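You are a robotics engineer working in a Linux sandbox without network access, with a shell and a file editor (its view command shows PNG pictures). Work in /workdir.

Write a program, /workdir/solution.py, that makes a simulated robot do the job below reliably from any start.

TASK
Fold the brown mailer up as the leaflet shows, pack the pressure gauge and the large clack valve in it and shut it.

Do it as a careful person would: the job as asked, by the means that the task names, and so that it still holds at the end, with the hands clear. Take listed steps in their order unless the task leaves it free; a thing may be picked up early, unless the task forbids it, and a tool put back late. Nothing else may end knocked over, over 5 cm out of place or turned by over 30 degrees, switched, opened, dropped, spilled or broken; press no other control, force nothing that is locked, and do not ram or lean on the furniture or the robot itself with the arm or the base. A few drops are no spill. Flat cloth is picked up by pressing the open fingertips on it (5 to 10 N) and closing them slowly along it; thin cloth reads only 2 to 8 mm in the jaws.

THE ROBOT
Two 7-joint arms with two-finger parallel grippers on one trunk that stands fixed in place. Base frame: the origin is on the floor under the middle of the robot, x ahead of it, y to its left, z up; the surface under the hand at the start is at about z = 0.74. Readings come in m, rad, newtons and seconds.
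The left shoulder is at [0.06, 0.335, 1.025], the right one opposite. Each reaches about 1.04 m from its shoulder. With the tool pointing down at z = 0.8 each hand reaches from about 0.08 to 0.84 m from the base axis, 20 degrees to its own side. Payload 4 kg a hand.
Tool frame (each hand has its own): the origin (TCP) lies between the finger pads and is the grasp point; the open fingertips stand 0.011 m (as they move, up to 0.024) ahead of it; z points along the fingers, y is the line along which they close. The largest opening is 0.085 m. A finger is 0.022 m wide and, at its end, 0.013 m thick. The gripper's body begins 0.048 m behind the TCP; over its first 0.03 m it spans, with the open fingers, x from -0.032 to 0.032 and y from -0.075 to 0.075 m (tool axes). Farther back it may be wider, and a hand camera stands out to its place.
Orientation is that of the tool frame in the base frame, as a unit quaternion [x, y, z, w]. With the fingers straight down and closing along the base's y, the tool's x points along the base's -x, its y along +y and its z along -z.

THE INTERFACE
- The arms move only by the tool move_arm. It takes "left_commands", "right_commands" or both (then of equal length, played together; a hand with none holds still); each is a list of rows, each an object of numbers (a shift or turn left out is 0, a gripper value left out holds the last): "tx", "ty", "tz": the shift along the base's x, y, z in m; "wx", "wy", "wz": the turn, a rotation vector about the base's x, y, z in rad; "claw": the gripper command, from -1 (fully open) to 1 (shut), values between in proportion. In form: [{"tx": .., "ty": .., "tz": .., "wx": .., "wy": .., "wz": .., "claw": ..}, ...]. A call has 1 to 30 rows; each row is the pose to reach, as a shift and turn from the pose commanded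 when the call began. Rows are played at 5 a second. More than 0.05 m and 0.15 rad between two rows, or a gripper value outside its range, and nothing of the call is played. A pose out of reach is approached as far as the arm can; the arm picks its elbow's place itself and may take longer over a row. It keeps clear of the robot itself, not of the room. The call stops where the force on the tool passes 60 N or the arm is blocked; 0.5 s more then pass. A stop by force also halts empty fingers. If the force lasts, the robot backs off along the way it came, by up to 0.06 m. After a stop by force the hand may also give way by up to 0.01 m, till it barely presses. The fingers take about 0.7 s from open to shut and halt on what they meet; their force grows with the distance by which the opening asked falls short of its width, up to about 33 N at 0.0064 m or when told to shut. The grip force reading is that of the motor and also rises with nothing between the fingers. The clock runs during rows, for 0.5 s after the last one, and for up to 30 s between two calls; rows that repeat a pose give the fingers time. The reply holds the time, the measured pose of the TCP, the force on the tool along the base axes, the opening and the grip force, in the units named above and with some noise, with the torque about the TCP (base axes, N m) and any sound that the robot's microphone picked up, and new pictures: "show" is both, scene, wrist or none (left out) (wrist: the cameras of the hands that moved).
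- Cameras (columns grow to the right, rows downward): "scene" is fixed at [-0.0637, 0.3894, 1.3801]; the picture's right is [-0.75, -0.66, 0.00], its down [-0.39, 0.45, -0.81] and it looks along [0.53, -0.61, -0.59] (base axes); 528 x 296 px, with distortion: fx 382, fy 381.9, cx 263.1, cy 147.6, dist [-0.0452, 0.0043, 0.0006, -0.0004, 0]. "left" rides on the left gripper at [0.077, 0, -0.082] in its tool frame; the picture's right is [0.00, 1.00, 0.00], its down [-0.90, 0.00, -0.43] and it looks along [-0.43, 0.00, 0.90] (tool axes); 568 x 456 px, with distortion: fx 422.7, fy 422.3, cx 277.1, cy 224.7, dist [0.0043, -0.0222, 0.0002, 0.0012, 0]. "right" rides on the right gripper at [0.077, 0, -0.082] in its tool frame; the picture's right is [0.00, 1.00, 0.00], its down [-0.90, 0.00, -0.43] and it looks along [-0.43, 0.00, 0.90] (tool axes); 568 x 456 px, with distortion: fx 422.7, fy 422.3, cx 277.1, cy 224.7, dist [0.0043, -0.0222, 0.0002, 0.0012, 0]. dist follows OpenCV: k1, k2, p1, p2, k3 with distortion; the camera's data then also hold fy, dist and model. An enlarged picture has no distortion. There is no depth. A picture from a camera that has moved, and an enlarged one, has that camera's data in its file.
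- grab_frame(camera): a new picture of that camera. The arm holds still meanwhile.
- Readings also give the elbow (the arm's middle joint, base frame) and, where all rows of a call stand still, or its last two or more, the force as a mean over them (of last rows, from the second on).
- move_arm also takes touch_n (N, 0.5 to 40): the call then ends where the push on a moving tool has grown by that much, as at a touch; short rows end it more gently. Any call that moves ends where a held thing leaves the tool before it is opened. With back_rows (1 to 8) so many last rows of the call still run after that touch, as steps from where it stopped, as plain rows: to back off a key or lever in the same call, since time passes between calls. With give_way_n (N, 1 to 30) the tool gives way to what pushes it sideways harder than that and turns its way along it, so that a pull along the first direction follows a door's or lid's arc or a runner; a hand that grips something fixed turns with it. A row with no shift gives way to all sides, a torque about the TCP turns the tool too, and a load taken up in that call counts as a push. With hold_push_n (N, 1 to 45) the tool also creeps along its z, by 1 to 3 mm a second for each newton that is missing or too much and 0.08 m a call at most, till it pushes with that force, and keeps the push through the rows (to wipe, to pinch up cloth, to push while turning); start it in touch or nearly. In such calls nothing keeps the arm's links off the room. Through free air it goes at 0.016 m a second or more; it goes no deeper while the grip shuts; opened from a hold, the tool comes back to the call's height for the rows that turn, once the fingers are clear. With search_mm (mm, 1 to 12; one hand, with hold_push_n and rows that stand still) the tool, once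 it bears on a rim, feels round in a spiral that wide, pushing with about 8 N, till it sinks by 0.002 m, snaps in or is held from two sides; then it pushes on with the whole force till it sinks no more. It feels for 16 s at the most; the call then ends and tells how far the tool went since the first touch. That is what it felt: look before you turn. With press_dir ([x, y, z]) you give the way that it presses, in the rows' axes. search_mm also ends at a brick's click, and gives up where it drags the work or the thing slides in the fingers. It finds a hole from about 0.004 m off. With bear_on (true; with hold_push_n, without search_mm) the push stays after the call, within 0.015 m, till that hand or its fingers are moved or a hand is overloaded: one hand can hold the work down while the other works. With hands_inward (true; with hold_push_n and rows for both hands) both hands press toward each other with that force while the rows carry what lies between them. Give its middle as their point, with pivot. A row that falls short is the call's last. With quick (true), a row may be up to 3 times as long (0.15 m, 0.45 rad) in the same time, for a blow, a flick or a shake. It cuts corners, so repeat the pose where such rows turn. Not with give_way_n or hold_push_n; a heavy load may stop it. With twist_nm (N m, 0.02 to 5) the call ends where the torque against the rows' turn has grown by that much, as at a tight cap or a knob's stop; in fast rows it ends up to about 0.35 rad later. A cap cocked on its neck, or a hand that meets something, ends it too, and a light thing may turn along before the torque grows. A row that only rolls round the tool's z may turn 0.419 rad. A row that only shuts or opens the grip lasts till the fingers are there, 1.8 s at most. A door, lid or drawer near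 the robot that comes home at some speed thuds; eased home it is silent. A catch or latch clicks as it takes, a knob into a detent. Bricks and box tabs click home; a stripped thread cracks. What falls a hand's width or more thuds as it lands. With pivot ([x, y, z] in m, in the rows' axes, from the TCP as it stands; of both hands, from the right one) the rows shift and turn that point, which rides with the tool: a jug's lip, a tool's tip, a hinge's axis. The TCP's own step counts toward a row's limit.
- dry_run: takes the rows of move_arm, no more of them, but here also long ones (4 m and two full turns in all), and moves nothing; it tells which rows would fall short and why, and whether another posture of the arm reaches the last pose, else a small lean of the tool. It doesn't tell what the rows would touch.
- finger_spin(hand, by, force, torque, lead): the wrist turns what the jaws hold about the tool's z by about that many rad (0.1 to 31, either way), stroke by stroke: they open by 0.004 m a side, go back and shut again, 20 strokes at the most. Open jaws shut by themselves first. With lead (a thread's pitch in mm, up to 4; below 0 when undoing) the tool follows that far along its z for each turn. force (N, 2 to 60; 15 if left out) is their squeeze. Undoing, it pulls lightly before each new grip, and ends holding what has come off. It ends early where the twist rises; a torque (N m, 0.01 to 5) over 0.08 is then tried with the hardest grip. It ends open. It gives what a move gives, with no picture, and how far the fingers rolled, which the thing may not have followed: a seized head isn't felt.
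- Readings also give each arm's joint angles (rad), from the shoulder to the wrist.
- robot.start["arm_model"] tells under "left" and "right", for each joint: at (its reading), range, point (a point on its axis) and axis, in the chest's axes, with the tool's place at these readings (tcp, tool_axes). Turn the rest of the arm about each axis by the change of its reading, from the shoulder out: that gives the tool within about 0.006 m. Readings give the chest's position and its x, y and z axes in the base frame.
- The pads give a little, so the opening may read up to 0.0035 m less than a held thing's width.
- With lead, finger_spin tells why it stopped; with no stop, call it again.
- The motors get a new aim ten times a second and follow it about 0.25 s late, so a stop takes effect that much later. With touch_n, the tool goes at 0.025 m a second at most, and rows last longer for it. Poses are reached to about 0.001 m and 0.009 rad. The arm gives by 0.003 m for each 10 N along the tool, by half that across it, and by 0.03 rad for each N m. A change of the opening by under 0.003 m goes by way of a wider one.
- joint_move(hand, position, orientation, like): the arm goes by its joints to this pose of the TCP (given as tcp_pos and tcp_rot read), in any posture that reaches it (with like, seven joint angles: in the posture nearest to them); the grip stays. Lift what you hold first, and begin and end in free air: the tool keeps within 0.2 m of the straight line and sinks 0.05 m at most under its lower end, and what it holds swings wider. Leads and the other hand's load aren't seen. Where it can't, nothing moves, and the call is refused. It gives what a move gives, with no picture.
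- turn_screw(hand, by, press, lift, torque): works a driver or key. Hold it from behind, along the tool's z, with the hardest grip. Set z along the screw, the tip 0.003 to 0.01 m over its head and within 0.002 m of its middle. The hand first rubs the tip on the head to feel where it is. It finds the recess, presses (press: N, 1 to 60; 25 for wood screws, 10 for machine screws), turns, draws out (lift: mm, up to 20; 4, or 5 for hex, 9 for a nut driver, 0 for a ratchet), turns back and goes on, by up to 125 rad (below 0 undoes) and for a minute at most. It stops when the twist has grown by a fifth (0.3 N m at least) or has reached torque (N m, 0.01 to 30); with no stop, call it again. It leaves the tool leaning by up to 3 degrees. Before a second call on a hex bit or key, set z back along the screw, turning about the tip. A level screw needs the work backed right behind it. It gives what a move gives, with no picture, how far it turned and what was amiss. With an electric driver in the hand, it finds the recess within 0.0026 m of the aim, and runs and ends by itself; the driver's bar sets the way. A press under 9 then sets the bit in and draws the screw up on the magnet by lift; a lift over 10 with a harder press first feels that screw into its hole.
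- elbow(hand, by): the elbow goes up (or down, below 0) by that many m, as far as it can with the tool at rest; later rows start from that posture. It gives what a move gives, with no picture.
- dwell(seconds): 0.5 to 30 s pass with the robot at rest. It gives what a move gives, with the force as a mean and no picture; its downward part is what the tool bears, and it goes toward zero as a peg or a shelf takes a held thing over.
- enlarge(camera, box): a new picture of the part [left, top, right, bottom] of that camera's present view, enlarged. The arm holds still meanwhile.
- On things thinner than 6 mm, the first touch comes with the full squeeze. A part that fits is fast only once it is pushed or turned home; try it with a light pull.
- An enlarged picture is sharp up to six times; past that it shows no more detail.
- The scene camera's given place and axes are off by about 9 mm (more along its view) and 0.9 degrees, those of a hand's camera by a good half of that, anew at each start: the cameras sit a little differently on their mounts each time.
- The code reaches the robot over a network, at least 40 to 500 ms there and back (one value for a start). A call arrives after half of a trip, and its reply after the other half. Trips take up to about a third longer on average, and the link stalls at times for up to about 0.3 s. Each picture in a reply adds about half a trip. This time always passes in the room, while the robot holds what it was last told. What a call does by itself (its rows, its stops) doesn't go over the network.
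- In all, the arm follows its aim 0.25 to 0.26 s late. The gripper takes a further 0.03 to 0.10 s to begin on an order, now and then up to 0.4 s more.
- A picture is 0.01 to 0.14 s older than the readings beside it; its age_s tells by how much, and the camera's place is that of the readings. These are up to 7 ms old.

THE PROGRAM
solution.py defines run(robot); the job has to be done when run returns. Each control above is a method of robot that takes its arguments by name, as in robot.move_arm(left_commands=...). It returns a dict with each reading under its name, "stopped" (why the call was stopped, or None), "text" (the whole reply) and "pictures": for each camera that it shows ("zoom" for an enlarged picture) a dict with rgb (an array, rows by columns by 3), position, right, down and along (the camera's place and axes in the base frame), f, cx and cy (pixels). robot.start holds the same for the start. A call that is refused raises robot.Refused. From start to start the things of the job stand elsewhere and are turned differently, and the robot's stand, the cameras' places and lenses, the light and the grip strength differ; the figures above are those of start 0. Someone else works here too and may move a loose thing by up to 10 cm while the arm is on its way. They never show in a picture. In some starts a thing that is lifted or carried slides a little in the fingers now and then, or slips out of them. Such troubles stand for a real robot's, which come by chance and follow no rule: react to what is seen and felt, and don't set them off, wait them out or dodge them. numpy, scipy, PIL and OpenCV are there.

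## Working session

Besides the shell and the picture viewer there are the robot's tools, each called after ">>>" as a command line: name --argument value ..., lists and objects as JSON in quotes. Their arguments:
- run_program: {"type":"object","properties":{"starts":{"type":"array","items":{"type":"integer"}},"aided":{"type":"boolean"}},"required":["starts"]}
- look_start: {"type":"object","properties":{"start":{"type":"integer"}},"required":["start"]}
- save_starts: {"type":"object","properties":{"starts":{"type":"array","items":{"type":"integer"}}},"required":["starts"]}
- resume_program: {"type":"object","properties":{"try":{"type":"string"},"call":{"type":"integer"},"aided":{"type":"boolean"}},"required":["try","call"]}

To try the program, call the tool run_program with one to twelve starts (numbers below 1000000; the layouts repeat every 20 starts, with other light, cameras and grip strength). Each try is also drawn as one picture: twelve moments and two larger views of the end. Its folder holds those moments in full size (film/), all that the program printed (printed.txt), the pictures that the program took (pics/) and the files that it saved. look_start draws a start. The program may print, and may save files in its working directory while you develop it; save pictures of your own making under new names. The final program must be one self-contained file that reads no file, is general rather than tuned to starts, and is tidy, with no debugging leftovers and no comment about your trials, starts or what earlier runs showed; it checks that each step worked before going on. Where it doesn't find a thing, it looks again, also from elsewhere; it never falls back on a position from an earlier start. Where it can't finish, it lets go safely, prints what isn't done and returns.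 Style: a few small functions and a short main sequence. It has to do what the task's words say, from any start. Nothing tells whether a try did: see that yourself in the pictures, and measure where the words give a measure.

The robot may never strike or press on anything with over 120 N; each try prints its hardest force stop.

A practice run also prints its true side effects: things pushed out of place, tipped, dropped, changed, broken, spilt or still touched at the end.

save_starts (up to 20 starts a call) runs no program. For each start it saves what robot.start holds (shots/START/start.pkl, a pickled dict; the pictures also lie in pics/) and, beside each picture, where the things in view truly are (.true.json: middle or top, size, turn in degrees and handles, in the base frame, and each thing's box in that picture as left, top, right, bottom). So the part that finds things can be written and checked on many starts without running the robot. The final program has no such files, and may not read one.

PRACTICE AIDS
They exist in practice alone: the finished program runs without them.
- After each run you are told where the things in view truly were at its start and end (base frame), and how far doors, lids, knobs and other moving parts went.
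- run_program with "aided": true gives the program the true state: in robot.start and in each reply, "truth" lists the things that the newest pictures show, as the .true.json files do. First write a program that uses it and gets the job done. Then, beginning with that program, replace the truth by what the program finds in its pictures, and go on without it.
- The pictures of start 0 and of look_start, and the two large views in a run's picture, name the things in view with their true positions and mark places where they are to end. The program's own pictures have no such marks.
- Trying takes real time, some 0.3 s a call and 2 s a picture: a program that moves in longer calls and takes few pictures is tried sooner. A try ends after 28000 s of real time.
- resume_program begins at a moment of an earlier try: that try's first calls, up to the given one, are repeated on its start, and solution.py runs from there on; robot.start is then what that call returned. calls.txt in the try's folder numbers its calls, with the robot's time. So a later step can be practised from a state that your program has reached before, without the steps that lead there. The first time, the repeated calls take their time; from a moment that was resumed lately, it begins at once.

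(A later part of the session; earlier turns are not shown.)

>>> run_program --starts '[40,41,42,43,44,45,46,47,48,49,50,58]' --aided true

```text
start 40: the program ran to its end; ended at 685 s after 289 calls; force stops 0; side effects: none; picture: runs/068_start40/film.png
truly, at the start (base frame, m): brown mailer middle [0.368, -0.149, 0.741], turned -93.0 degrees; pressure gauge middle [0.497, 0.061, 0.748], turned 55.0 degrees; brown mailer inside top [0.371, -0.15, 0.743], turned -93.0 degrees; large clack valve middle [0.482, 0.149, 0.749], turned -31.0 degrees; brown mailer right lid wing middle [0.524, -0.253, 0.741], turned to 0.0 degrees (shut 90.0, open 0.0); brown mailer right back ear middle [0.442, -0.256, 0.741], turned to 0.0 degrees (shut 90.0, open 0.0); brown mailer right inner wall middle [0.357, -0.33, 0.741], turned to -0.0 degrees (shut 90.0, open 0.0); brown mailer right wall top middle [0.359, -0.297, 0.741], turned to -0.0 degrees (shut 90.0, open 0.0); brown mailer lid middle [0.53, -0.159, 0.741], turned to -0.0 degrees (shut 90.0, open 0.0); brown mailer right outer wall middle [0.361, -0.263, 0.741], turned to -0.0 degrees (shut 90.0, open 0.0); brown mailer tuck flap middle [0.606, -0.163, 0.741], turned to -0.0 degrees (shut 90.0, open 0.0); brown mailer left inner wall middle [0.378, 0.031, 0.741], turned to -0.0 degrees (shut 90.0, open 0.0); brown mailer back wall middle [0.45, -0.154, 0.741], turned to -0.0 degrees (shut 90.0, open 0.0); brown mailer left wall top middle [0.376, -0.002, 0.741], turned to -0.0 degrees (shut 90.0, open 0.0); whistle bowl middle [0.477, 0.345, 0.799], turned -90.0 degrees; brown mailer left outer wall middle [0.374, -0.036, 0.741], turned to -0.0 degrees (shut 90.0, open 0.0)
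truly, at the end (base frame, m): brown mailer middle [0.382, -0.129, 0.741], turned -91.0 degrees; brown mailer left wall top middle [0.382, -0.049, 0.803], turned to 86.8 degrees (shut 90.0, open 0.0); brown mailer left lid wing middle [0.383, -0.057, 0.779], turned to 90.2 degrees (shut 90.0, open 0.0); brown mailer left outer wall middle [0.382, -0.046, 0.772], turned to 89.5 degrees (shut 90.0, open 0.0); brown mailer left inner wall middle [0.382, -0.053, 0.773], turned to 92.5 degrees (shut 90.0, open 0.0); brown mailer left front ear middle [0.351, -0.049, 0.772], turned to 89.4 degrees (shut 90.0, open 0.0); brown mailer lid middle [0.382, -0.129, 0.801], turned to 90.5 degrees (shut 90.0, open 0.0); brown mailer tuck flap middle [0.333, -0.129, 0.772], turned to 88.9 degrees (shut 90.0, open 0.0); brown mailer back wall middle [0.432, -0.13, 0.772], turned to 91.3 degrees (shut 90.0, open 0.0); brown mailer front wall middle [0.328, -0.129, 0.772], turned to 86.0 degrees (shut 90.0, open 0.0); brown mailer right wall top middle [0.381, -0.209, 0.803], turned to 87.9 degrees (shut 90.0, open 0.0); brown mailer right front ear middle [0.35, -0.209, 0.772], turned to 89.4 degrees (shut 90.0, open 0.0); brown mailer right lid wing middle [0.382, -0.202, 0.779], turned to 89.0 degrees (shut 90.0, open 0.0); brown mailer right outer wall middle [0.381, -0.213, 0.772], turned to 89.5 degrees (shut 90.0, open 0.0); brown mailer right inner wall middle [0.381, -0.206, 0.773], turned to 91.4 degrees (shut 90.0, open 0.0); whistle disc middle [0.409, 0.343, 0.758], turned -90.0 degrees
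truly, parts that move: brown mailer right lid wing turns from 90 (shut) to 0 (open) degrees: 0 at the start, 0 to 153.1 on the way, 89 at the end; brown mailer right back ear turns from 90 (shut) to 0 (open) degrees: 0 at the start, -27.8 to 150.1 on the way, 89.4 at the end; brown mailer right inner wall turns from 90 (shut) to 0 (open) degrees: -0 at the start, -0 to 98.8 on the way, 91.4 at the end; brown mailer right wall top turns from 90 (shut) to 0 (open) degrees: -0 at the start, -1.5 to 97.7 on the way, 87.9 at the end; brown mailer lid turns from 90 (shut) to 0 (open) degrees: -0 at the start, -1 to 90.6 on the way, 90.5 at the end; brown mailer right outer wall turns from 90 (shut) to 0 (open) degrees: -0 at the start, -0 to 90.4 on the way, 89.5 at the end; brown mailer tuck flap turns from 90 (shut) to 0 (open) degrees: -0 at the start, -0 to 111.8 on the way, 88.9 at the end; brown mailer left inner wall turns from 90 (shut) to 0 (open) degrees: -0 at the start, -0 to 107 on the way, 92.5 at the end
The mailer is folded, packed and shut.

start 41: the program ran to its end; ended at 703 s after 266 calls; force stops 0; side effects: none; picture: runs/068_start41/film.png
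truly, at the start (base frame, m): brown mailer middle [0.432, -0.122, 0.741], turned -120.0 degrees; pressure gauge middle [0.436, 0.228, 0.748], turned -113.0 degrees; brown mailer inside top [0.436, -0.124, 0.743], turned -120.0 degrees; large clack valve middle [0.585, 0.238, 0.749], turned -48.0 degrees; brown mailer back wall middle [0.503, -0.164, 0.741], turned to -0.0 degrees (shut 90.0, open 0.0); brown mailer right back ear middle [0.45, -0.251, 0.741], turned to 0.0 degrees (shut 90.0, open 0.0); brown mailer lid middle [0.573, -0.204, 0.741], turned to -0.0 degrees (shut 90.0, open 0.0); brown mailer right lid wing middle [0.525, -0.286, 0.741], turned to 0.0 degrees (shut 90.0, open 0.0); brown mailer right outer wall middle [0.375, -0.22, 0.741], turned to -0.0 degrees (shut 90.0, open 0.0); brown mailer tuck flap middle [0.639, -0.243, 0.741], turned to -0.0 degrees (shut 90.0, open 0.0); brown mailer left back ear middle [0.554, -0.074, 0.741], turned to 0.0 degrees (shut 90.0, open 0.0); brown mailer left lid wing middle [0.62, -0.123, 0.741], turned to 0.0 degrees (shut 90.0, open 0.0); whistle bowl middle [0.527, 0.395, 0.799], turned -90.0 degrees; brown mailer right wall top middle [0.358, -0.249, 0.741], turned to -0.0 degrees (shut 90.0, open 0.0); whistle disc middle [0.459, 0.393, 0.758], turned -90.0 degrees; brown mailer right inner wall middle [0.341, -0.278, 0.741], turned to -0.0 degrees (shut 90.0, open 0.0)
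truly, at the end (base frame, m): brown mailer middle [0.43, -0.129, 0.741], turned -92.0 degrees; brown mailer left wall top middle [0.433, -0.049, 0.803], turned to 86.1 degrees (shut 90.0, open 0.0); brown mailer left outer wall middle [0.434, -0.045, 0.772], turned to 89.5 degrees (shut 90.0, open 0.0); brown mailer left lid wing middle [0.434, -0.057, 0.778], turned to 89.1 degrees (shut 90.0, open 0.0); brown mailer left inner wall middle [0.433, -0.053, 0.773], turned to 93.2 degrees (shut 90.0, open 0.0); brown mailer left front ear middle [0.402, -0.048, 0.772], turned to 89.4 degrees (shut 90.0, open 0.0); brown mailer lid middle [0.431, -0.129, 0.8], turned to 91.1 degrees (shut 90.0, open 0.0); brown mailer tuck flap middle [0.381, -0.127, 0.771], turned to 88.4 degrees (shut 90.0, open 0.0); brown mailer front wall middle [0.376, -0.127, 0.772], turned to 85.2 degrees (shut 90.0, open 0.0); brown mailer back wall middle [0.481, -0.131, 0.772], turned to 91.3 degrees (shut 90.0, open 0.0); brown mailer right wall top middle [0.427, -0.209, 0.803], turned to 89.1 degrees (shut 90.0, open 0.0); brown mailer right front ear middle [0.396, -0.208, 0.772], turned to 89.4 degrees (shut 90.0, open 0.0); brown mailer right outer wall middle [0.427, -0.212, 0.772], turned to 89.5 degrees (shut 90.0, open 0.0); brown mailer right inner wall middle [0.427, -0.205, 0.773], turned to 90.2 degrees (shut 90.0, open 0.0); green t-shirt middle [0.457, -0.559, 0.773]; whistle bowl middle [0.527, 0.395, 0.799], turned -90.0 degrees
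truly, parts that move: brown mailer back wall turns from 90 (shut) to 0 (open) degrees: -0 at the start, -0 to 147.1 on the way, 91.3 at the end; brown mailer right back ear turns from 90 (shut) to 0 (open) degrees: 0 at the start, -25.3 to 153.3 on the way, 89.4 at the end; brown mailer lid turns from 90 (shut) to 0 (open) degrees: -0 at the start, -0.7 to 91.2 on the way, 91.1 at the end; brown mailer right lid wing turns from 90 (shut) to 0 (open) degrees: 0 at the start, -0.1 to 155.5 on the way, 89.4 at the end; brown mailer right outer wall turns from 90 (shut) to 0 (open) degrees: -0 at the start, -0 to 90.4 on the way, 89.5 at the end; brown mailer tuck flap turns from 90 (shut) to 0 (open) degrees: -0 at the start, -0 to 112.6 on the way, 88.4 at the end; brown mailer left back ear turns from 90 (shut) to 0 (open) degrees: 0 at the start, -25.3 to 146.6 on the way, 89.5 at the end; brown mailer left lid wing turns from 90 (shut) to 0 (open) degrees: 0 at the start, 0 to 172 on the way, 89.1 at the end
The mailer is folded, packed and shut.

start 42: the program ran to its end; ended at 826 s after 302 calls; force stops 0; side effects: none; picture: runs/068_start42/film.png
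truly, at the start (base frame, m): brown mailer middle [0.353, -0.259, 0.741], turned -111.0 degrees; pressure gauge middle [0.372, 0.081, 0.748], turned -174.0 degrees; brown mailer inside top [0.357, -0.261, 0.743], turned -111.0 degrees; large clack valve middle [0.432, 0.149, 0.749], turned 23.0 degrees; brown mailer left inner wall middle [0.417, -0.09, 0.741], turned to -0.0 degrees (shut 90.0, open 0.0); brown mailer left wall top middle [0.406, -0.121, 0.741], turned to -0.0 degrees (shut 90.0, open 0.0); brown mailer right lid wing middle [0.472, -0.405, 0.741], turned to 0.0 degrees (shut 90.0, open 0.0); brown mailer left front ear middle [0.314, -0.135, 0.741], turned to -0.0 degrees (shut 90.0, open 0.0); brown mailer right back ear middle [0.392, -0.384, 0.741], turned to 0.0 degrees (shut 90.0, open 0.0); brown mailer left outer wall middle [0.394, -0.153, 0.741], turned to -0.0 degrees (shut 90.0, open 0.0); brown mailer lid middle [0.505, -0.317, 0.741], turned to -0.0 degrees (shut 90.0, open 0.0); brown mailer tuck flap middle [0.577, -0.344, 0.741], turned to -0.0 degrees (shut 90.0, open 0.0); brown mailer back wall middle [0.43, -0.288, 0.741], turned to -0.0 degrees (shut 90.0, open 0.0); whistle disc middle [0.459, 0.243, 0.758], turned -90.0 degrees; whistle bowl middle [0.527, 0.245, 0.799], turned -90.0 degrees; brown mailer right outer wall middle [0.313, -0.366, 0.741], turned to -0.0 degrees (shut 90.0, open 0.0)
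truly, at the end (base frame, m): brown mailer left wall top middle [0.433, -0.051, 0.803], turned to 83.0 degrees (shut 90.0, open 0.0); brown mailer left lid wing middle [0.433, -0.06, 0.779], turned to 91.1 degrees (shut 90.0, open 0.0); brown mailer left outer wall middle [0.433, -0.048, 0.772], turned to 89.6 degrees (shut 90.0, open 0.0); brown mailer left inner wall middle [0.433, -0.055, 0.774], turned to 96.2 degrees (shut 90.0, open 0.0); brown mailer left front ear middle [0.402, -0.05, 0.772], turned to 89.4 degrees (shut 90.0, open 0.0); brown mailer lid middle [0.431, -0.131, 0.801], turned to 90.3 degrees (shut 90.0, open 0.0); brown mailer tuck flap middle [0.381, -0.13, 0.773], turned to 89.1 degrees (shut 90.0, open 0.0); brown mailer back wall middle [0.481, -0.133, 0.772], turned to 91.3 degrees (shut 90.0, open 0.0); brown mailer front wall middle [0.377, -0.13, 0.772], turned to 86.1 degrees (shut 90.0, open 0.0); brown mailer right wall top middle [0.428, -0.212, 0.803], turned to 86.2 degrees (shut 90.0, open 0.0); brown mailer right front ear middle [0.397, -0.211, 0.772], turned to 89.4 degrees (shut 90.0, open 0.0); brown mailer right outer wall middle [0.428, -0.215, 0.772], turned to 89.5 degrees (shut 90.0, open 0.0); brown mailer right inner wall middle [0.428, -0.208, 0.773], turned to 93.1 degrees (shut 90.0, open 0.0); whistle disc middle [0.459, 0.243, 0.758], turned -90.0 degrees; whistle bowl middle [0.527, 0.245, 0.799], turned -90.0 degrees; whistle bell middle [0.533, 0.315, 0.773], turned -90.0 degrees
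truly, parts that move: brown mailer left inner wall turns from 90 (shut) to 0 (open) degrees: -0 at the start, -0 to 109.1 on the way, 96.2 at the end; brown mailer left wall top turns from 90 (shut) to 0 (open) degrees: -0 at the start, -1.5 to 94 on the way, 83 at the end; brown mailer right lid wing turns from 90 (shut) to 0 (open) degrees: 0 at the start, -0.2 to 153.6 on the way, 89 at the end; brown mailer left front ear turns from 90 (shut) to 0 (open) degrees: -0 at the start, -27.9 to 152 on the way, 89.4 at the end; brown mailer right back ear turns from 90 (shut) to 0 (open) degrees: 0 at the start, -27.8 to 147.8 on the way, 89.4 at the end; brown mailer left outer wall turns from 90 (shut) to 0 (open) degrees: -0 at the start, -1.1 to 90.4 on the way, 89.6 at the end; brown mailer lid turns from 90 (shut) to 0 (open) degrees: -0 at the start, -1.2 to 90.4 on the way, 90.3 at the end; brown mailer tuck flap turns from 90 (shut) to 0 (open) degrees: -0 at the start, -0 to 113.9 on the way, 89.1 at the end
The mailer is folded, packed and shut.

start 43: the program ran to its end; ended at 673 s after 282 calls; force stops 0; side effects: none; picture: runs/068_start43/film.png
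truly, at the start (base frame, m): brown mailer middle [0.481, -0.114, 0.741], turned -103.0 degrees; pressure gauge middle [0.705, 0.145, 0.748], turned 177.0 degrees; brown mailer inside top [0.485, -0.115, 0.743], turned -103.0 degrees; large clack valve middle [0.428, 0.094, 0.749], turned -97.0 degrees; whistle disc middle [0.559, 0.293, 0.758], turned -90.0 degrees; whistle bowl middle [0.627, 0.295, 0.799], turned -90.0 degrees; brown mailer left inner wall middle [0.522, 0.063, 0.741], turned to -0.0 degrees (shut 90.0, open 0.0); brown mailer left wall top middle [0.514, 0.03, 0.741], turned to -0.0 degrees (shut 90.0, open 0.0); copper washer middle [0.563, 0.35, 0.759], turned -90.0 degrees; whistle bell middle [0.633, 0.365, 0.773], turned -90.0 degrees; brown mailer right wall top middle [0.448, -0.258, 0.741], turned to -0.0 degrees (shut 90.0, open 0.0); brown mailer left outer wall middle [0.507, -0.003, 0.741], turned to -0.0 degrees (shut 90.0, open 0.0); brown mailer right outer wall middle [0.456, -0.225, 0.741], turned to -0.0 degrees (shut 90.0, open 0.0); brown mailer right inner wall middle [0.441, -0.29, 0.741], turned to -0.0 degrees (shut 90.0, open 0.0); brown mailer right back ear middle [0.537, -0.232, 0.741], turned to 0.0 degrees (shut 90.0, open 0.0); brown mailer left front ear middle [0.426, 0.004, 0.741], turned to -0.0 degrees (shut 90.0, open 0.0)
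truly, at the end (base frame, m): brown mailer middle [0.434, -0.128, 0.741], turned -91.0 degrees; brown mailer left wall top middle [0.435, -0.047, 0.803], turned to 83.8 degrees (shut 90.0, open 0.0); brown mailer left lid wing middle [0.436, -0.055, 0.779], turned to 89.4 degrees (shut 90.0, open 0.0); brown mailer left outer wall middle [0.435, -0.044, 0.772], turned to 89.6 degrees (shut 90.0, open 0.0); brown mailer left inner wall middle [0.435, -0.051, 0.774], turned to 95.5 degrees (shut 90.0, open 0.0); brown mailer lid middle [0.434, -0.128, 0.801], turned to 90.2 degrees (shut 90.0, open 0.0); brown mailer tuck flap middle [0.385, -0.127, 0.773], turned to 89.2 degrees (shut 90.0, open 0.0); brown mailer back wall middle [0.485, -0.129, 0.772], turned to 91.3 degrees (shut 90.0, open 0.0); brown mailer front wall middle [0.381, -0.127, 0.772], turned to 86.7 degrees (shut 90.0, open 0.0); brown mailer right wall top middle [0.432, -0.208, 0.803], turned to 88.7 degrees (shut 90.0, open 0.0); brown mailer right front ear middle [0.402, -0.207, 0.772], turned to 89.4 degrees (shut 90.0, open 0.0); brown mailer right outer wall middle [0.432, -0.211, 0.772], turned to 89.5 degrees (shut 90.0, open 0.0); brown mailer right inner wall middle [0.433, -0.204, 0.773], turned to 90.6 degrees (shut 90.0, open 0.0); whistle disc middle [0.559, 0.293, 0.758], turned -90.0 degrees; whistle bowl middle [0.627, 0.295, 0.799], turned -90.0 degrees; whistle bell middle [0.633, 0.365, 0.773], turned -90.0 degrees
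truly, parts that move: brown mailer left inner wall turns from 90 (shut) to 0 (open) degrees: -0 at the start, -0 to 108.7 on the way, 95.5 at the end; brown mailer left wall top turns from 90 (shut) to 0 (open) degrees: -0 at the start, -1.5 to 94.3 on the way, 83.8 at the end; brown mailer right wall top turns from 90 (shut) to 0 (open) degrees: -0 at the start, -1.6 to 97.5 on the way, 88.7 at the end; brown mailer left outer wall turns from 90 (shut) to 0 (open) degrees: -0 at the start, -0.6 to 90.4 on the way, 89.6 at the end; brown mailer right outer wall turns from 90 (shut) to 0 (open) degrees: -0 at the start, -0.1 to 90.4 on the way, 89.5 at the end; brown mailer right inner wall turns from 90 (shut) to 0 (open) degrees: -0 at the start, -0 to 99.7 on the way, 90.6 at the end; brown mailer right back ear turns from 90 (shut) to 0 (open) degrees: 0 at the start, -28.2 to 150.3 on the way, 89.4 at the end; brown mailer left front ear turns from 90 (shut) to 0 (open) degrees: -0 at the start, -27.9 to 153.8 on the way, 89.4 at the end
The mailer is folded, packed and shut.

start 44: the program ran to its end; ended at 831 s after 317 calls; force stops 0; side effects: none; picture: runs/068_start44/film.png
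truly, at the start (base frame, m): brown mailer middle [0.408, -0.259, 0.741], turned -99.0 degrees; pressure gauge middle [0.456, 0.113, 0.748], turned -128.0 degrees; brown mailer inside top [0.412, -0.26, 0.743], turned -99.0 degrees; large clack valve middle [0.393, 0.026, 0.749], turned -164.0 degrees; whistle bowl middle [0.477, 0.245, 0.799], turned -90.0 degrees; brown mailer left inner wall middle [0.436, -0.081, 0.741], turned to -0.0 degrees (shut 90.0, open 0.0); brown mailer right back ear middle [0.472, -0.373, 0.741], turned to 0.0 degrees (shut 90.0, open 0.0); whistle disc middle [0.409, 0.243, 0.758], turned -90.0 degrees; brown mailer right wall top middle [0.386, -0.405, 0.741], turned to -0.0 degrees (shut 90.0, open 0.0); brown mailer right lid wing middle [0.554, -0.378, 0.741], turned to 0.0 degrees (shut 90.0, open 0.0); brown mailer right outer wall middle [0.391, -0.372, 0.741], turned to -0.0 degrees (shut 90.0, open 0.0); brown mailer left wall top middle [0.431, -0.113, 0.741], turned to -0.0 degrees (shut 90.0, open 0.0); brown mailer right inner wall middle [0.381, -0.438, 0.741], turned to -0.0 degrees (shut 90.0, open 0.0); brown mailer back wall middle [0.49, -0.272, 0.741], turned to -0.0 degrees (shut 90.0, open 0.0); brown mailer left outer wall middle [0.426, -0.147, 0.741], turned to -0.0 degrees (shut 90.0, open 0.0); whistle bell middle [0.483, 0.315, 0.773], turned -90.0 degrees
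truly, at the end (base frame, m): brown mailer middle [0.415, -0.136, 0.741], turned -84.0 degrees; brown mailer inside top [0.419, -0.135, 0.743], turned -84.0 degrees; large clack valve middle [0.4, -0.112, 0.752], turned -172.0 degrees; brown mailer left lid wing middle [0.412, -0.063, 0.814], turned to 89.6 degrees (shut 90.0, open 0.0); brown mailer left wall top middle [0.407, -0.056, 0.803], turned to 85.6 degrees (shut 90.0, open 0.0); brown mailer left outer wall middle [0.407, -0.052, 0.772], turned to 89.5 degrees (shut 90.0, open 0.0); brown mailer tuck flap middle [0.372, -0.14, 0.879], turned to -3.6 degrees (shut 90.0, open 0.0); brown mailer left inner wall middle [0.408, -0.06, 0.773], turned to 93.7 degrees (shut 90.0, open 0.0); brown mailer left front ear middle [0.375, -0.059, 0.773], turned to 89.4 degrees (shut 90.0, open 0.0); brown mailer left back ear middle [0.439, -0.053, 0.773], turned to 89.4 degrees (shut 90.0, open 0.0); brown mailer lid middle [0.433, -0.134, 0.832], turned to 59.3 degrees (shut 90.0, open 0.0); brown mailer back wall middle [0.47, -0.13, 0.772], turned to 84.3 degrees (shut 90.0, open 0.0); brown mailer front wall middle [0.361, -0.141, 0.771], turned to 83.7 degrees (shut 90.0, open 0.0); brown mailer right lid wing middle [0.427, -0.207, 0.814], turned to 89.1 degrees (shut 90.0, open 0.0); brown mailer right wall top middle [0.423, -0.215, 0.803], turned to 88.9 degrees (shut 90.0, open 0.0); brown mailer right front ear middle [0.391, -0.219, 0.773], turned to 89.4 degrees (shut 90.0, open 0.0)
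truly, parts that move: brown mailer left inner wall turns from 90 (shut) to 0 (open) degrees: -0 at the start, -0 to 102.7 on the way, 93.7 at the end; brown mailer right back ear turns from 90 (shut) to 0 (open) degrees: 0 at the start, -25.4 to 150.7 on the way, 89.4 at the end; brown mailer right wall top turns from 90 (shut) to 0 (open) degrees: -0 at the start, -1.3 to 91.6 on the way, 88.9 at the end; brown mailer right lid wing turns from 90 (shut) to 0 (open) degrees: 0 at the start, 0 to 154.7 on the way, 89.1 at the end; brown mailer right outer wall turns from 90 (shut) to 0 (open) degrees: -0 at the start, -0.2 to 90.5 on the way, 89.5 at the end; brown mailer left wall top turns from 90 (shut) to 0 (open) degrees: -0 at the start, -0.9 to 89.9 on the way, 85.6 at the end; brown mailer right inner wall turns from 90 (shut) to 0 (open) degrees: -0 at the start, -0 to 102.5 on the way, 90.4 at the end; brown mailer back wall turns from 90 (shut) to 0 (open) degrees: -0 at the start, -0 to 147.1 on the way, 84.3 at the end
The mailer is folded, packed and shut.

start 45: the program ran to its end; ended at 740 s after 290 calls; force stops 0; side effects: none; picture: runs/068_start45/film.png
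truly, at the start (base frame, m): brown mailer middle [0.456, 0.004, 0.741], turned -120.0 degrees; pressure gauge middle [0.401, 0.263, 0.748], turned -79.0 degrees; brown mailer inside top [0.459, 0.002, 0.743], turned -120.0 degrees; large clack valve middle [0.351, 0.155, 0.749], turned 26.0 degrees; brown mailer right front ear middle [0.335, -0.046, 0.741], turned to -0.0 degrees (shut 90.0, open 0.0); brown mailer right outer wall middle [0.399, -0.095, 0.741], turned to -0.0 degrees (shut 90.0, open 0.0); brown mailer right wall top middle [0.383, -0.125, 0.741], turned to -0.0 degrees (shut 90.0, open 0.0); brown mailer front wall middle [0.385, 0.044, 0.741], turned to 0.0 degrees (shut 90.0, open 0.0); whistle bowl middle [0.527, 0.395, 0.799], turned -90.0 degrees; brown mailer right inner wall middle [0.366, -0.153, 0.741], turned to -0.0 degrees (shut 90.0, open 0.0); brown mailer right back ear middle [0.475, -0.125, 0.741], turned to 0.0 degrees (shut 90.0, open 0.0); whistle disc middle [0.459, 0.393, 0.758], turned -90.0 degrees; brown mailer back wall middle [0.527, -0.037, 0.741], turned to -0.0 degrees (shut 90.0, open 0.0); whistle bell middle [0.533, 0.465, 0.773], turned -90.0 degrees; copper washer middle [0.463, 0.45, 0.759], turned -90.0 degrees; brown mailer left inner wall middle [0.545, 0.161, 0.741], turned to -0.0 degrees (shut 90.0, open 0.0)
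truly, at the end (base frame, m): brown mailer middle [0.422, -0.127, 0.741], turned -92.0 degrees; brown mailer left wall top middle [0.424, -0.047, 0.803], turned to 83.4 degrees (shut 90.0, open 0.0); brown mailer left lid wing middle [0.425, -0.055, 0.778], turned to 89.4 degrees (shut 90.0, open 0.0); brown mailer left outer wall middle [0.425, -0.043, 0.772], turned to 89.6 degrees (shut 90.0, open 0.0); brown mailer left inner wall middle [0.424, -0.05, 0.774], turned to 95.8 degrees (shut 90.0, open 0.0); brown mailer left front ear middle [0.394, -0.046, 0.772], turned to 89.4 degrees (shut 90.0, open 0.0); brown mailer lid middle [0.422, -0.127, 0.801], turned to 90.8 degrees (shut 90.0, open 0.0); brown mailer back wall middle [0.473, -0.128, 0.772], turned to 91.3 degrees (shut 90.0, open 0.0); brown mailer tuck flap middle [0.373, -0.125, 0.772], turned to 88.6 degrees (shut 90.0, open 0.0); brown mailer front wall middle [0.369, -0.125, 0.772], turned to 86.3 degrees (shut 90.0, open 0.0); brown mailer right wall top middle [0.42, -0.207, 0.803], turned to 87.5 degrees (shut 90.0, open 0.0); brown mailer right front ear middle [0.389, -0.206, 0.772], turned to 89.4 degrees (shut 90.0, open 0.0); brown mailer right outer wall middle [0.42, -0.21, 0.772], turned to 89.5 degrees (shut 90.0, open 0.0); brown mailer right inner wall middle [0.42, -0.203, 0.773], turned to 91.9 degrees (shut 90.0, open 0.0); green t-shirt middle [0.457, -0.559, 0.773]; whistle bowl middle [0.527, 0.395, 0.799], turned -90.0 degrees
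truly, parts that move: brown mailer right front ear turns from 90 (shut) to 0 (open) degrees: -0 at the start, -27.9 to 149.4 on the way, 89.4 at the end; brown mailer right outer wall turns from 90 (shut) to 0 (open) degrees: -0 at the start, -0 to 90.4 on the way, 89.5 at the end; brown mailer right wall top turns from 90 (shut) to 0 (open) degrees: -0 at the start, -0.9 to 95.9 on the way, 87.5 at the end; brown mailer front wall turns from 90 (shut) to 0 (open) degrees: 0 at the start, 0 to 146.9 on the way, 86.3 at the end; brown mailer right inner wall turns from 90 (shut) to 0 (open) degrees: -0 at the start, -0 to 104.8 on the way, 91.9 at the end; brown mailer right back ear turns from 90 (shut) to 0 (open) degrees: 0 at the start, -27.8 to 153.4 on the way, 89.4 at the end; brown mailer back wall turns from 90 (shut) to 0 (open) degrees: -0 at the start, -0 to 148.2 on the way, 91.3 at the end; brown mailer left inner wall turns from 90 (shut) to 0 (open) degrees: -0 at the start, -0 to 109.2 on the way, 95.8 at the end
The mailer is folded, packed and shut.

start 46: the program ran to its end; ended at 814 s after 282 calls; force stops 0; side effects: none; picture: runs/068_start46/film.png
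truly, at the start (base frame, m): brown mailer middle [0.345, -0.204, 0.741], turned -68.0 degrees; pressure gauge middle [0.505, 0.029, 0.748], turned 154.0 degrees; brown mailer inside top [0.349, -0.203, 0.743], turned -68.0 degrees; large clack valve middle [0.445, 0.187, 0.749], turned -87.0 degrees; brown mailer right back ear middle [0.458, -0.269, 0.741], turned to 0.0 degrees (shut 90.0, open 0.0); brown mailer right lid wing middle [0.531, -0.231, 0.741], turned to 0.0 degrees (shut 90.0, open 0.0); brown mailer right inner wall middle [0.413, -0.372, 0.741], turned to -0.0 degrees (shut 90.0, open 0.0); brown mailer right wall top middle [0.401, -0.341, 0.741], turned to -0.0 degrees (shut 90.0, open 0.0); brown mailer right outer wall middle [0.388, -0.31, 0.741], turned to -0.0 degrees (shut 90.0, open 0.0); mailer leaflet middle [0.773, -0.165, 0.873], turned -93.0 degrees; brown mailer lid middle [0.496, -0.143, 0.741], turned to -0.0 degrees (shut 90.0, open 0.0); brown mailer back wall middle [0.422, -0.173, 0.741], turned to -0.0 degrees (shut 90.0, open 0.0); brown mailer left lid wing middle [0.461, -0.056, 0.741], turned to 0.0 degrees (shut 90.0, open 0.0); brown mailer right front ear middle [0.309, -0.329, 0.741], turned to -0.0 degrees (shut 90.0, open 0.0); brown mailer tuck flap middle [0.567, -0.115, 0.741], turned to -0.0 degrees (shut 90.0, open 0.0); brown mailer left back ear middle [0.382, -0.079, 0.741], turned to 0.0 degrees (shut 90.0, open 0.0)
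truly, at the end (base frame, m): brown mailer left wall top middle [0.386, -0.046, 0.803], turned to 86.3 degrees (shut 90.0, open 0.0); brown mailer left lid wing middle [0.388, -0.054, 0.779], turned to 89.8 degrees (shut 90.0, open 0.0); brown mailer left outer wall middle [0.386, -0.042, 0.772], turned to 89.5 degrees (shut 90.0, open 0.0); brown mailer left inner wall middle [0.387, -0.05, 0.773], turned to 93.0 degrees (shut 90.0, open 0.0); brown mailer left front ear middle [0.355, -0.047, 0.772], turned to 89.4 degrees (shut 90.0, open 0.0); brown mailer lid middle [0.391, -0.126, 0.801], turned to 90.6 degrees (shut 90.0, open 0.0); brown mailer tuck flap middle [0.342, -0.128, 0.772], turned to 88.8 degrees (shut 90.0, open 0.0); brown mailer back wall middle [0.441, -0.123, 0.772], turned to 91.3 degrees (shut 90.0, open 0.0); brown mailer front wall middle [0.337, -0.129, 0.772], turned to 85.7 degrees (shut 90.0, open 0.0); brown mailer right wall top middle [0.395, -0.206, 0.803], turned to 88.3 degrees (shut 90.0, open 0.0); brown mailer right front ear middle [0.364, -0.208, 0.772], turned to 89.4 degrees (shut 90.0, open 0.0); brown mailer right outer wall middle [0.395, -0.209, 0.772], turned to 89.5 degrees (shut 90.0, open 0.0); brown mailer right inner wall middle [0.395, -0.202, 0.773], turned to 91.1 degrees (shut 90.0, open 0.0); green t-shirt middle [0.407, -0.609, 0.773]; mailer leaflet middle [0.773, -0.165, 0.873], turned -93.0 degrees
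truly, parts that move: brown mailer right back ear turns from 90 (shut) to 0 (open) degrees: 0 at the start, -27.5 to 147.9 on the way, 89.4 at the end; brown mailer right lid wing turns from 90 (shut) to 0 (open) degrees: 0 at the start, 0 to 158.1 on the way, 91 at the end; brown mailer right inner wall turns from 90 (shut) to 0 (open) degrees: -0 at the start, -0 to 106.2 on the way, 91.1 at the end; brown mailer right wall top turns from 90 (shut) to 0 (open) degrees: -0 at the start, -1.5 to 97.3 on the way, 88.3 at the end; brown mailer right outer wall turns from 90 (shut) to 0 (open) degrees: -0 at the start, -0 to 90.4 on the way, 89.5 at the end; brown mailer lid turns from 90 (shut) to 0 (open) degrees: -0 at the start, -0.7 to 90.7 on the way, 90.6 at the end; brown mailer back wall turns from 90 (shut) to 0 (open) degrees: -0 at the start, -0.2 to 147.8 on the way, 91.3 at the end; brown mailer left lid wing turns from 90 (shut) to 0 (open) degrees: 0 at the start, 0 to 172 on the way, 89.8 at the end
The mailer is folded, packed and shut.

start 47: the program ran to its end; ended at 808 s after 301 calls; force stops 0; side effects: none; picture: runs/068_start47/film.png
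truly, at the start (base frame, m): brown mailer middle [0.451, -0.131, 0.741], turned -124.0 degrees; pressure gauge middle [0.351, 0.188, 0.748], turned -100.0 degrees; brown mailer inside top [0.454, -0.133, 0.743], turned -124.0 degrees; large clack valve middle [0.473, 0.128, 0.749], turned -153.0 degrees; whistle bowl middle [0.527, 0.295, 0.799], turned -90.0 degrees; brown mailer right back ear middle [0.461, -0.261, 0.741], turned to 0.0 degrees (shut 90.0, open 0.0); brown mailer back wall middle [0.52, -0.177, 0.741], turned to -0.0 degrees (shut 90.0, open 0.0); brown mailer right lid wing middle [0.534, -0.3, 0.741], turned to 0.0 degrees (shut 90.0, open 0.0); brown mailer right outer wall middle [0.388, -0.226, 0.741], turned to -0.0 degrees (shut 90.0, open 0.0); brown mailer lid middle [0.586, -0.221, 0.741], turned to -0.0 degrees (shut 90.0, open 0.0); whistle disc middle [0.459, 0.293, 0.758], turned -90.0 degrees; brown mailer right wall top middle [0.369, -0.254, 0.741], turned to -0.0 degrees (shut 90.0, open 0.0); brown mailer left inner wall middle [0.551, 0.019, 0.741], turned to -0.0 degrees (shut 90.0, open 0.0); brown mailer right inner wall middle [0.351, -0.282, 0.741], turned to -0.0 degrees (shut 90.0, open 0.0); whistle bell middle [0.533, 0.365, 0.773], turned -90.0 degrees; brown mailer left wall top middle [0.533, -0.008, 0.741], turned to -0.0 degrees (shut 90.0, open 0.0)
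truly, at the end (base frame, m): brown mailer middle [0.431, -0.129, 0.741], turned -91.0 degrees; brown mailer left wall top middle [0.432, -0.048, 0.803], turned to 83.3 degrees (shut 90.0, open 0.0); brown mailer left lid wing middle [0.432, -0.057, 0.779], turned to 90.2 degrees (shut 90.0, open 0.0); brown mailer left outer wall middle [0.432, -0.045, 0.772], turned to 89.6 degrees (shut 90.0, open 0.0); brown mailer left inner wall middle [0.432, -0.052, 0.774], turned to 95.9 degrees (shut 90.0, open 0.0); brown mailer lid middle [0.431, -0.129, 0.801], turned to 90.5 degrees (shut 90.0, open 0.0); brown mailer tuck flap middle [0.382, -0.128, 0.773], turned to 89.0 degrees (shut 90.0, open 0.0); brown mailer back wall middle [0.482, -0.129, 0.772], turned to 91.3 degrees (shut 90.0, open 0.0); brown mailer front wall middle [0.378, -0.128, 0.772], turned to 86.8 degrees (shut 90.0, open 0.0); brown mailer right wall top middle [0.43, -0.209, 0.803], turned to 86.7 degrees (shut 90.0, open 0.0); brown mailer right front ear middle [0.399, -0.208, 0.772], turned to 89.4 degrees (shut 90.0, open 0.0); brown mailer right outer wall middle [0.43, -0.212, 0.772], turned to 89.5 degrees (shut 90.0, open 0.0); brown mailer right inner wall middle [0.43, -0.205, 0.773], turned to 92.6 degrees (shut 90.0, open 0.0); whistle disc middle [0.459, 0.293, 0.758], turned -90.0 degrees; whistle bowl middle [0.527, 0.295, 0.799], turned -90.0 degrees; copper washer middle [0.463, 0.35, 0.759], turned -90.0 degrees
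truly, parts that move: brown mailer right back ear turns from 90 (shut) to 0 (open) degrees: 0 at the start, -25.2 to 152.1 on the way, 89.4 at the end; brown mailer back wall turns from 90 (shut) to 0 (open) degrees: -0 at the start, -0 to 147 on the way, 91.3 at the end; brown mailer right lid wing turns from 90 (shut) to 0 (open) degrees: 0 at the start, 0 to 154.6 on the way, 89 at the end; brown mailer right outer wall turns from 90 (shut) to 0 (open) degrees: -0 at the start, -0 to 90.4 on the way, 89.5 at the end; brown mailer lid turns from 90 (shut) to 0 (open) degrees: -0 at the start, -0.6 to 90.5 on the way, 90.5 at the end; brown mailer right wall top turns from 90 (shut) to 0 (open) degrees: -0 at the start, -1.2 to 97.7 on the way, 86.7 at the end; brown mailer left inner wall turns from 90 (shut) to 0 (open) degrees: -0 at the start, -0 to 107.2 on the way, 95.9 at the end; brown mailer right inner wall turns from 90 (shut) to 0 (open) degrees: -0 at the start, -0 to 100 on the way, 92.6 at the end
The mailer is folded, packed and shut.

start 48: the program ran to its end; ended at 715 s after 264 calls; force stops 0; side effects: none; picture: runs/068_start48/film.png
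truly, at the start (base frame, m): brown mailer middle [0.313, -0.096, 0.741], turned -68.0 degrees; pressure gauge middle [0.52, 0.157, 0.748], turned -45.0 degrees; brown mailer inside top [0.316, -0.094, 0.743], turned -68.0 degrees; large clack valve middle [0.39, 0.278, 0.749], turned 11.0 degrees; brown mailer right lid wing middle [0.499, -0.121, 0.741], turned to 0.0 degrees (shut 90.0, open 0.0); whistle bowl middle [0.477, 0.395, 0.799], turned -90.0 degrees; brown mailer right back ear middle [0.426, -0.16, 0.741], turned to 0.0 degrees (shut 90.0, open 0.0); brown mailer lid middle [0.463, -0.034, 0.741], turned to -0.0 degrees (shut 90.0, open 0.0); whistle disc middle [0.409, 0.393, 0.758], turned -90.0 degrees; brown mailer right wall top middle [0.369, -0.233, 0.741], turned to -0.0 degrees (shut 90.0, open 0.0); brown mailer right inner wall middle [0.382, -0.263, 0.741], turned to -0.0 degrees (shut 90.0, open 0.0); brown mailer right outer wall middle [0.356, -0.201, 0.741], turned to -0.0 degrees (shut 90.0, open 0.0); mailer leaflet middle [0.773, -0.118, 0.873], turned -91.0 degrees; brown mailer back wall middle [0.389, -0.065, 0.741], turned to -0.0 degrees (shut 90.0, open 0.0); brown mailer tuck flap middle [0.534, -0.005, 0.741], turned to -0.0 degrees (shut 90.0, open 0.0); brown mailer left lid wing middle [0.427, 0.053, 0.741], turned to 0.0 degrees (shut 90.0, open 0.0)
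truly, at the end (base frame, m): brown mailer left wall top middle [0.369, -0.05, 0.803], turned to 86.6 degrees (shut 90.0, open 0.0); brown mailer left lid wing middle [0.37, -0.058, 0.778], turned to 89.1 degrees (shut 90.0, open 0.0); brown mailer left outer wall middle [0.369, -0.047, 0.772], turned to 89.5 degrees (shut 90.0, open 0.0); brown mailer left front ear middle [0.337, -0.051, 0.772], turned to 89.4 degrees (shut 90.0, open 0.0); brown mailer lid middle [0.37, -0.131, 0.801], turned to 90.8 degrees (shut 90.0, open 0.0); brown mailer tuck flap middle [0.32, -0.131, 0.772], turned to 88.6 degrees (shut 90.0, open 0.0); brown mailer back wall middle [0.42, -0.13, 0.772], turned to 91.3 degrees (shut 90.0, open 0.0); brown mailer front wall middle [0.316, -0.131, 0.772], turned to 85.6 degrees (shut 90.0, open 0.0); brown mailer right wall top middle [0.37, -0.211, 0.803], turned to 88.3 degrees (shut 90.0, open 0.0); brown mailer right front ear middle [0.339, -0.211, 0.772], turned to 89.4 degrees (shut 90.0, open 0.0); brown mailer right outer wall middle [0.37, -0.214, 0.772], turned to 89.5 degrees (shut 90.0, open 0.0); brown mailer right inner wall middle [0.37, -0.207, 0.773], turned to 91.0 degrees (shut 90.0, open 0.0); green t-shirt middle [0.407, -0.559, 0.773]; whistle disc middle [0.409, 0.393, 0.758], turned -90.0 degrees; whistle bowl middle [0.477, 0.395, 0.799], turned -90.0 degrees; mailer leaflet middle [0.773, -0.118, 0.873], turned -91.0 degrees
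truly, parts that move: brown mailer right lid wing turns from 90 (shut) to 0 (open) degrees: 0 at the start, 0 to 155.9 on the way, 89.5 at the end; brown mailer right back ear turns from 90 (shut) to 0 (open) degrees: 0 at the start, -27.8 to 148.6 on the way, 89.4 at the end; brown mailer lid turns from 90 (shut) to 0 (open) degrees: -0 at the start, -0.7 to 90.9 on the way, 90.8 at the end; brown mailer right wall top turns from 90 (shut) to 0 (open) degrees: -0 at the start, -1.2 to 97.4 on the way, 88.3 at the end; brown mailer right inner wall turns from 90 (shut) to 0 (open) degrees: -0 at the start, -0 to 105.9 on the way, 91 at the end; brown mailer right outer wall turns from 90 (shut) to 0 (open) degrees: -0 at the start, -0 to 90.5 on the way, 89.5 at the end; brown mailer back wall turns from 90 (shut) to 0 (open) degrees: -0 at the start, -0 to 148.3 on the way, 91.3 at the end; brown mailer tuck flap turns from 90 (shut) to 0 (open) degrees: -0 at the start, -0 to 112.5 on the way, 88.6 at the end
The mailer is folded, packed and shut.

start 49: the program ran to its end; ended at 924 s after 338 calls; force stops 0; side effects: none; picture: runs/068_start49/film.png
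truly, at the start (base frame, m): brown mailer middle [0.44, -0.117, 0.741], turned 144.0 degrees; pressure gauge middle [0.433, 0.112, 0.748], turned -154.0 degrees; brown mailer inside top [0.438, -0.12, 0.743], turned 144.0 degrees; large clack valve middle [0.519, 0.014, 0.749], turned 178.0 degrees; brown mailer back wall middle [0.391, -0.183, 0.741], turned to -0.0 degrees (shut 90.0, open 0.0); brown mailer right front ear middle [0.405, 0.008, 0.741], turned to -0.0 degrees (shut 90.0, open 0.0); brown mailer left back ear middle [0.475, -0.243, 0.741], turned to 0.0 degrees (shut 90.0, open 0.0); whistle disc middle [0.509, 0.243, 0.758], turned -90.0 degrees; whistle bowl middle [0.577, 0.245, 0.799], turned -90.0 degrees; brown mailer lid middle [0.344, -0.248, 0.741], turned to -0.0 degrees (shut 90.0, open 0.0); brown mailer left outer wall middle [0.532, -0.185, 0.741], turned to -0.0 degrees (shut 90.0, open 0.0); brown mailer left lid wing middle [0.419, -0.304, 0.741], turned to 0.0 degrees (shut 90.0, open 0.0); brown mailer right back ear middle [0.31, -0.121, 0.741], turned to 0.0 degrees (shut 90.0, open 0.0); brown mailer front wall middle [0.489, -0.052, 0.741], turned to 0.0 degrees (shut 90.0, open 0.0); brown mailer left wall top middle [0.559, -0.205, 0.741], turned to -0.0 degrees (shut 90.0, open 0.0); brown mailer right outer wall middle [0.348, -0.049, 0.741], turned to -0.0 degrees (shut 90.0, open 0.0)
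truly, at the end (base frame, m): brown mailer middle [0.429, -0.126, 0.741], turned -92.0 degrees; brown mailer left wall top middle [0.433, -0.046, 0.803], turned to 81.9 degrees (shut 90.0, open 0.0); brown mailer left lid wing middle [0.433, -0.054, 0.779], turned to 89.7 degrees (shut 90.0, open 0.0); brown mailer left outer wall middle [0.433, -0.043, 0.772], turned to 89.6 degrees (shut 90.0, open 0.0); brown mailer left inner wall middle [0.432, -0.05, 0.774], turned to 97.4 degrees (shut 90.0, open 0.0); brown mailer left front ear middle [0.4, -0.045, 0.773], turned to 89.7 degrees (shut 90.0, open 0.0); brown mailer lid middle [0.429, -0.126, 0.801], turned to 90.6 degrees (shut 90.0, open 0.0); brown mailer tuck flap middle [0.38, -0.124, 0.772], turned to 88.7 degrees (shut 90.0, open 0.0); brown mailer front wall middle [0.374, -0.124, 0.771], turned to 83.7 degrees (shut 90.0, open 0.0); brown mailer back wall middle [0.48, -0.128, 0.772], turned to 91.3 degrees (shut 90.0, open 0.0); brown mailer right wall top middle [0.426, -0.206, 0.803], turned to 84.8 degrees (shut 90.0, open 0.0); brown mailer right front ear middle [0.394, -0.205, 0.773], turned to 89.4 degrees (shut 90.0, open 0.0); brown mailer right outer wall middle [0.426, -0.21, 0.772], turned to 89.6 degrees (shut 90.0, open 0.0); brown mailer right inner wall middle [0.426, -0.203, 0.773], turned to 94.5 degrees (shut 90.0, open 0.0); whistle parts board middle [0.549, 0.415, 0.753], turned -90.0 degrees
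truly, parts that move: brown mailer back wall turns from 90 (shut) to 0 (open) degrees: -0 at the start, -0.1 to 147.2 on the way, 91.3 at the end; brown mailer right front ear turns from 90 (shut) to 0 (open) degrees: -0 at the start, -27.9 to 149.6 on the way, 89.4 at the end; brown mailer left back ear turns from 90 (shut) to 0 (open) degrees: 0 at the start, -25.7 to 148.4 on the way, 89.5 at the end; brown mailer lid turns from 90 (shut) to 0 (open) degrees: -0 at the start, -0.5 to 90.8 on the way, 90.6 at the end; brown mailer left outer wall turns from 90 (shut) to 0 (open) degrees: -0 at the start, -0.3 to 90.5 on the way, 89.6 at the end; brown mailer left lid wing turns from 90 (shut) to 0 (open) degrees: 0 at the start, 0 to 172 on the way, 89.7 at the end; brown mailer right back ear turns from 90 (shut) to 0 (open) degrees: 0 at the start, -25.7 to 147.7 on the way, 89.4 at the end; brown mailer front wall turns from 90 (shut) to 0 (open) degrees: 0 at the start, -0.2 to 146.8 on the way, 83.7 at the end
The mailer is folded, packed and shut.

start 50: the program ran to its end; ended at 726 s after 277 calls; force stops 0; side effects: none; picture: runs/068_start50/film.png
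truly, at the start (base frame, m): brown mailer middle [0.492, -0.15, 0.741], turned -96.0 degrees; brown mailer inside top [0.496, -0.151, 0.743], turned -96.0 degrees; large clack valve middle [0.559, 0.204, 0.749], turned -147.0 degrees; brown mailer right outer wall middle [0.481, -0.264, 0.741], turned to -0.0 degrees (shut 90.0, open 0.0); brown mailer right wall top middle [0.478, -0.297, 0.741], turned to -0.0 degrees (shut 90.0, open 0.0); brown mailer right back ear middle [0.562, -0.26, 0.741], turned to 0.0 degrees (shut 90.0, open 0.0); brown mailer right front ear middle [0.402, -0.244, 0.741], turned to -0.0 degrees (shut 90.0, open 0.0); brown mailer right inner wall middle [0.475, -0.33, 0.741], turned to -0.0 degrees (shut 90.0, open 0.0); brown mailer back wall middle [0.574, -0.158, 0.741], turned to -0.0 degrees (shut 90.0, open 0.0); brown mailer front wall middle [0.411, -0.142, 0.741], turned to 0.0 degrees (shut 90.0, open 0.0); whistle bowl middle [0.577, 0.395, 0.799], turned -90.0 degrees; whistle disc middle [0.509, 0.393, 0.758], turned -90.0 degrees; brown mailer right lid wing middle [0.645, -0.26, 0.741], turned to 0.0 degrees (shut 90.0, open 0.0); brown mailer lid middle [0.654, -0.166, 0.741], turned to -0.0 degrees (shut 90.0, open 0.0); copper washer middle [0.513, 0.45, 0.759], turned -90.0 degrees; whistle bell middle [0.583, 0.465, 0.773], turned -90.0 degrees
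truly, at the end (base frame, m): brown mailer middle [0.425, -0.129, 0.741], turned -91.0 degrees; brown mailer left wall top middle [0.427, -0.049, 0.802], turned to 94.1 degrees (shut 90.0, open 0.0); brown mailer left lid wing middle [0.427, -0.057, 0.778], turned to 89.1 degrees (shut 90.0, open 0.0); brown mailer left outer wall middle [0.427, -0.046, 0.772], turned to 89.6 degrees (shut 90.0, open 0.0); brown mailer left inner wall middle [0.426, -0.053, 0.772], turned to 85.2 degrees (shut 90.0, open 0.0); brown mailer left front ear middle [0.395, -0.049, 0.772], turned to 89.4 degrees (shut 90.0, open 0.0); brown mailer lid middle [0.426, -0.129, 0.801], turned to 90.9 degrees (shut 90.0, open 0.0); brown mailer tuck flap middle [0.376, -0.128, 0.772], turned to 88.6 degrees (shut 90.0, open 0.0); brown mailer front wall middle [0.372, -0.128, 0.772], turned to 85.6 degrees (shut 90.0, open 0.0); brown mailer back wall middle [0.476, -0.13, 0.772], turned to 91.3 degrees (shut 90.0, open 0.0); brown mailer right wall top middle [0.424, -0.209, 0.803], turned to 89.1 degrees (shut 90.0, open 0.0); brown mailer right front ear middle [0.393, -0.209, 0.772], turned to 89.4 degrees (shut 90.0, open 0.0); brown mailer right outer wall middle [0.424, -0.213, 0.772], turned to 89.5 degrees (shut 90.0, open 0.0); brown mailer right inner wall middle [0.424, -0.206, 0.773], turned to 90.2 degrees (shut 90.0, open 0.0); green t-shirt middle [0.507, -0.559, 0.773]
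truly, parts that move: brown mailer right outer wall turns from 90 (shut) to 0 (open) degrees: -0 at the start, -0.1 to 90.5 on the way, 89.5 at the end; brown mailer right wall top turns from 90 (shut) to 0 (open) degrees: -0 at the start, -1.5 to 97.3 on the way, 89.1 at the end; brown mailer right back ear turns from 90 (shut) to 0 (open) degrees: 0 at the start, -28 to 153.2 on the way, 89.4 at the end; brown mailer right front ear turns from 90 (shut) to 0 (open) degrees: -0 at the start, -27.8 to 148.5 on the way, 89.4 at the end; brown mailer right inner wall turns from 90 (shut) to 0 (open) degrees: -0 at the start, -0 to 99.9 on the way, 90.2 at the end; brown mailer back wall turns from 90 (shut) to 0 (open) degrees: -0 at the start, -0 to 148.4 on the way, 91.3 at the end; brown mailer front wall turns from 90 (shut) to 0 (open) degrees: 0 at the start, -0.1 to 146.4 on the way, 85.6 at the end; brown mailer right lid wing turns from 90 (shut) to 0 (open) degrees: 0 at the start, 0 to 155.2 on the way, 89.2 at the end
The mailer is folded, packed and shut.

start 58: the program ran to its end; ended at 899 s after 336 calls; force stops 0; side effects: none; picture: runs/068_start58/film.png
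truly, at the start (base frame, m): brown mailer middle [0.506, -0.249, 0.741], turned 6.0 degrees; pressure gauge middle [0.479, 0.138, 0.748], turned -64.0 degrees; brown mailer inside top [0.506, -0.245, 0.743], turned 6.0 degrees; large clack valve middle [0.556, 0.101, 0.749], turned -138.0 degrees; brown mailer front wall middle [0.515, -0.33, 0.741], turned to 0.0 degrees (shut 90.0, open 0.0); whistle bowl middle [0.527, 0.245, 0.799], turned -90.0 degrees; brown mailer left front ear middle [0.413, -0.339, 0.741], turned to -0.0 degrees (shut 90.0, open 0.0); brown mailer right front ear middle [0.616, -0.318, 0.741], turned to -0.0 degrees (shut 90.0, open 0.0); brown mailer tuck flap middle [0.482, -0.011, 0.741], turned to -0.0 degrees (shut 90.0, open 0.0); whistle disc middle [0.459, 0.243, 0.758], turned -90.0 degrees; brown mailer left outer wall middle [0.393, -0.26, 0.741], turned to -0.0 degrees (shut 90.0, open 0.0); brown mailer right outer wall middle [0.62, -0.237, 0.741], turned to -0.0 degrees (shut 90.0, open 0.0); whistle bell middle [0.533, 0.315, 0.773], turned -90.0 degrees; brown mailer left wall top middle [0.359, -0.264, 0.741], turned to -0.0 degrees (shut 90.0, open 0.0); brown mailer right lid wing middle [0.583, -0.077, 0.741], turned to 0.0 degrees (shut 90.0, open 0.0); brown mailer right wall top middle [0.653, -0.233, 0.741], turned to -0.0 degrees (shut 90.0, open 0.0)
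truly, at the end (base frame, m): brown mailer middle [0.422, -0.135, 0.741], turned -89.0 degrees; brown mailer left wall top middle [0.422, -0.055, 0.803], turned to 82.1 degrees (shut 90.0, open 0.0); brown mailer left lid wing middle [0.423, -0.062, 0.779], turned to 89.1 degrees (shut 90.0, open 0.0); brown mailer left outer wall middle [0.422, -0.051, 0.772], turned to 89.6 degrees (shut 90.0, open 0.0); brown mailer left inner wall middle [0.422, -0.058, 0.774], turned to 97.1 degrees (shut 90.0, open 0.0); brown mailer left front ear middle [0.39, -0.055, 0.772], turned to 89.4 degrees (shut 90.0, open 0.0); brown mailer lid middle [0.423, -0.135, 0.801], turned to 90.5 degrees (shut 90.0, open 0.0); brown mailer tuck flap middle [0.373, -0.135, 0.772], turned to 88.9 degrees (shut 90.0, open 0.0); brown mailer back wall middle [0.473, -0.134, 0.772], turned to 91.3 degrees (shut 90.0, open 0.0); brown mailer front wall middle [0.369, -0.135, 0.772], turned to 85.5 degrees (shut 90.0, open 0.0); brown mailer right wall top middle [0.423, -0.215, 0.803], turned to 88.7 degrees (shut 90.0, open 0.0); brown mailer right front ear middle [0.392, -0.215, 0.772], turned to 89.4 degrees (shut 90.0, open 0.0); brown mailer right outer wall middle [0.423, -0.218, 0.772], turned to 89.5 degrees (shut 90.0, open 0.0); brown mailer right inner wall middle [0.423, -0.211, 0.773], turned to 90.7 degrees (shut 90.0, open 0.0); whistle disc middle [0.459, 0.243, 0.758], turned -90.0 degrees; whistle parts board middle [0.499, 0.415, 0.753], turned -90.0 degrees
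truly, parts that move: brown mailer front wall turns from 90 (shut) to 0 (open) degrees: 0 at the start, 0 to 145.3 on the way, 85.5 at the end; brown mailer left front ear turns from 90 (shut) to 0 (open) degrees: -0 at the start, -24.8 to 147.7 on the way, 89.4 at the end; brown mailer right front ear turns from 90 (shut) to 0 (open) degrees: -0 at the start, -24.8 to 149.2 on the way, 89.4 at the end; brown mailer tuck flap turns from 90 (shut) to 0 (open) degrees: -0 at the start, -0 to 112.1 on the way, 88.9 at the end; brown mailer left outer wall turns from 90 (shut) to 0 (open) degrees: -0 at the start, -1.3 to 90.4 on the way, 89.6 at the end; brown mailer right outer wall turns from 90 (shut) to 0 (open) degrees: -0 at the start, -0.1 to 90.4 on the way, 89.5 at the end; brown mailer left wall top turns from 90 (shut) to 0 (open) degrees: -0 at the start, -1.2 to 96.6 on the way, 82.1 at the end; brown mailer right lid wing turns from 90 (shut) to 0 (open) degrees: 0 at the start, 0 to 154.3 on the way, 89 at the end
The mailer is folded, packed and shut.
```

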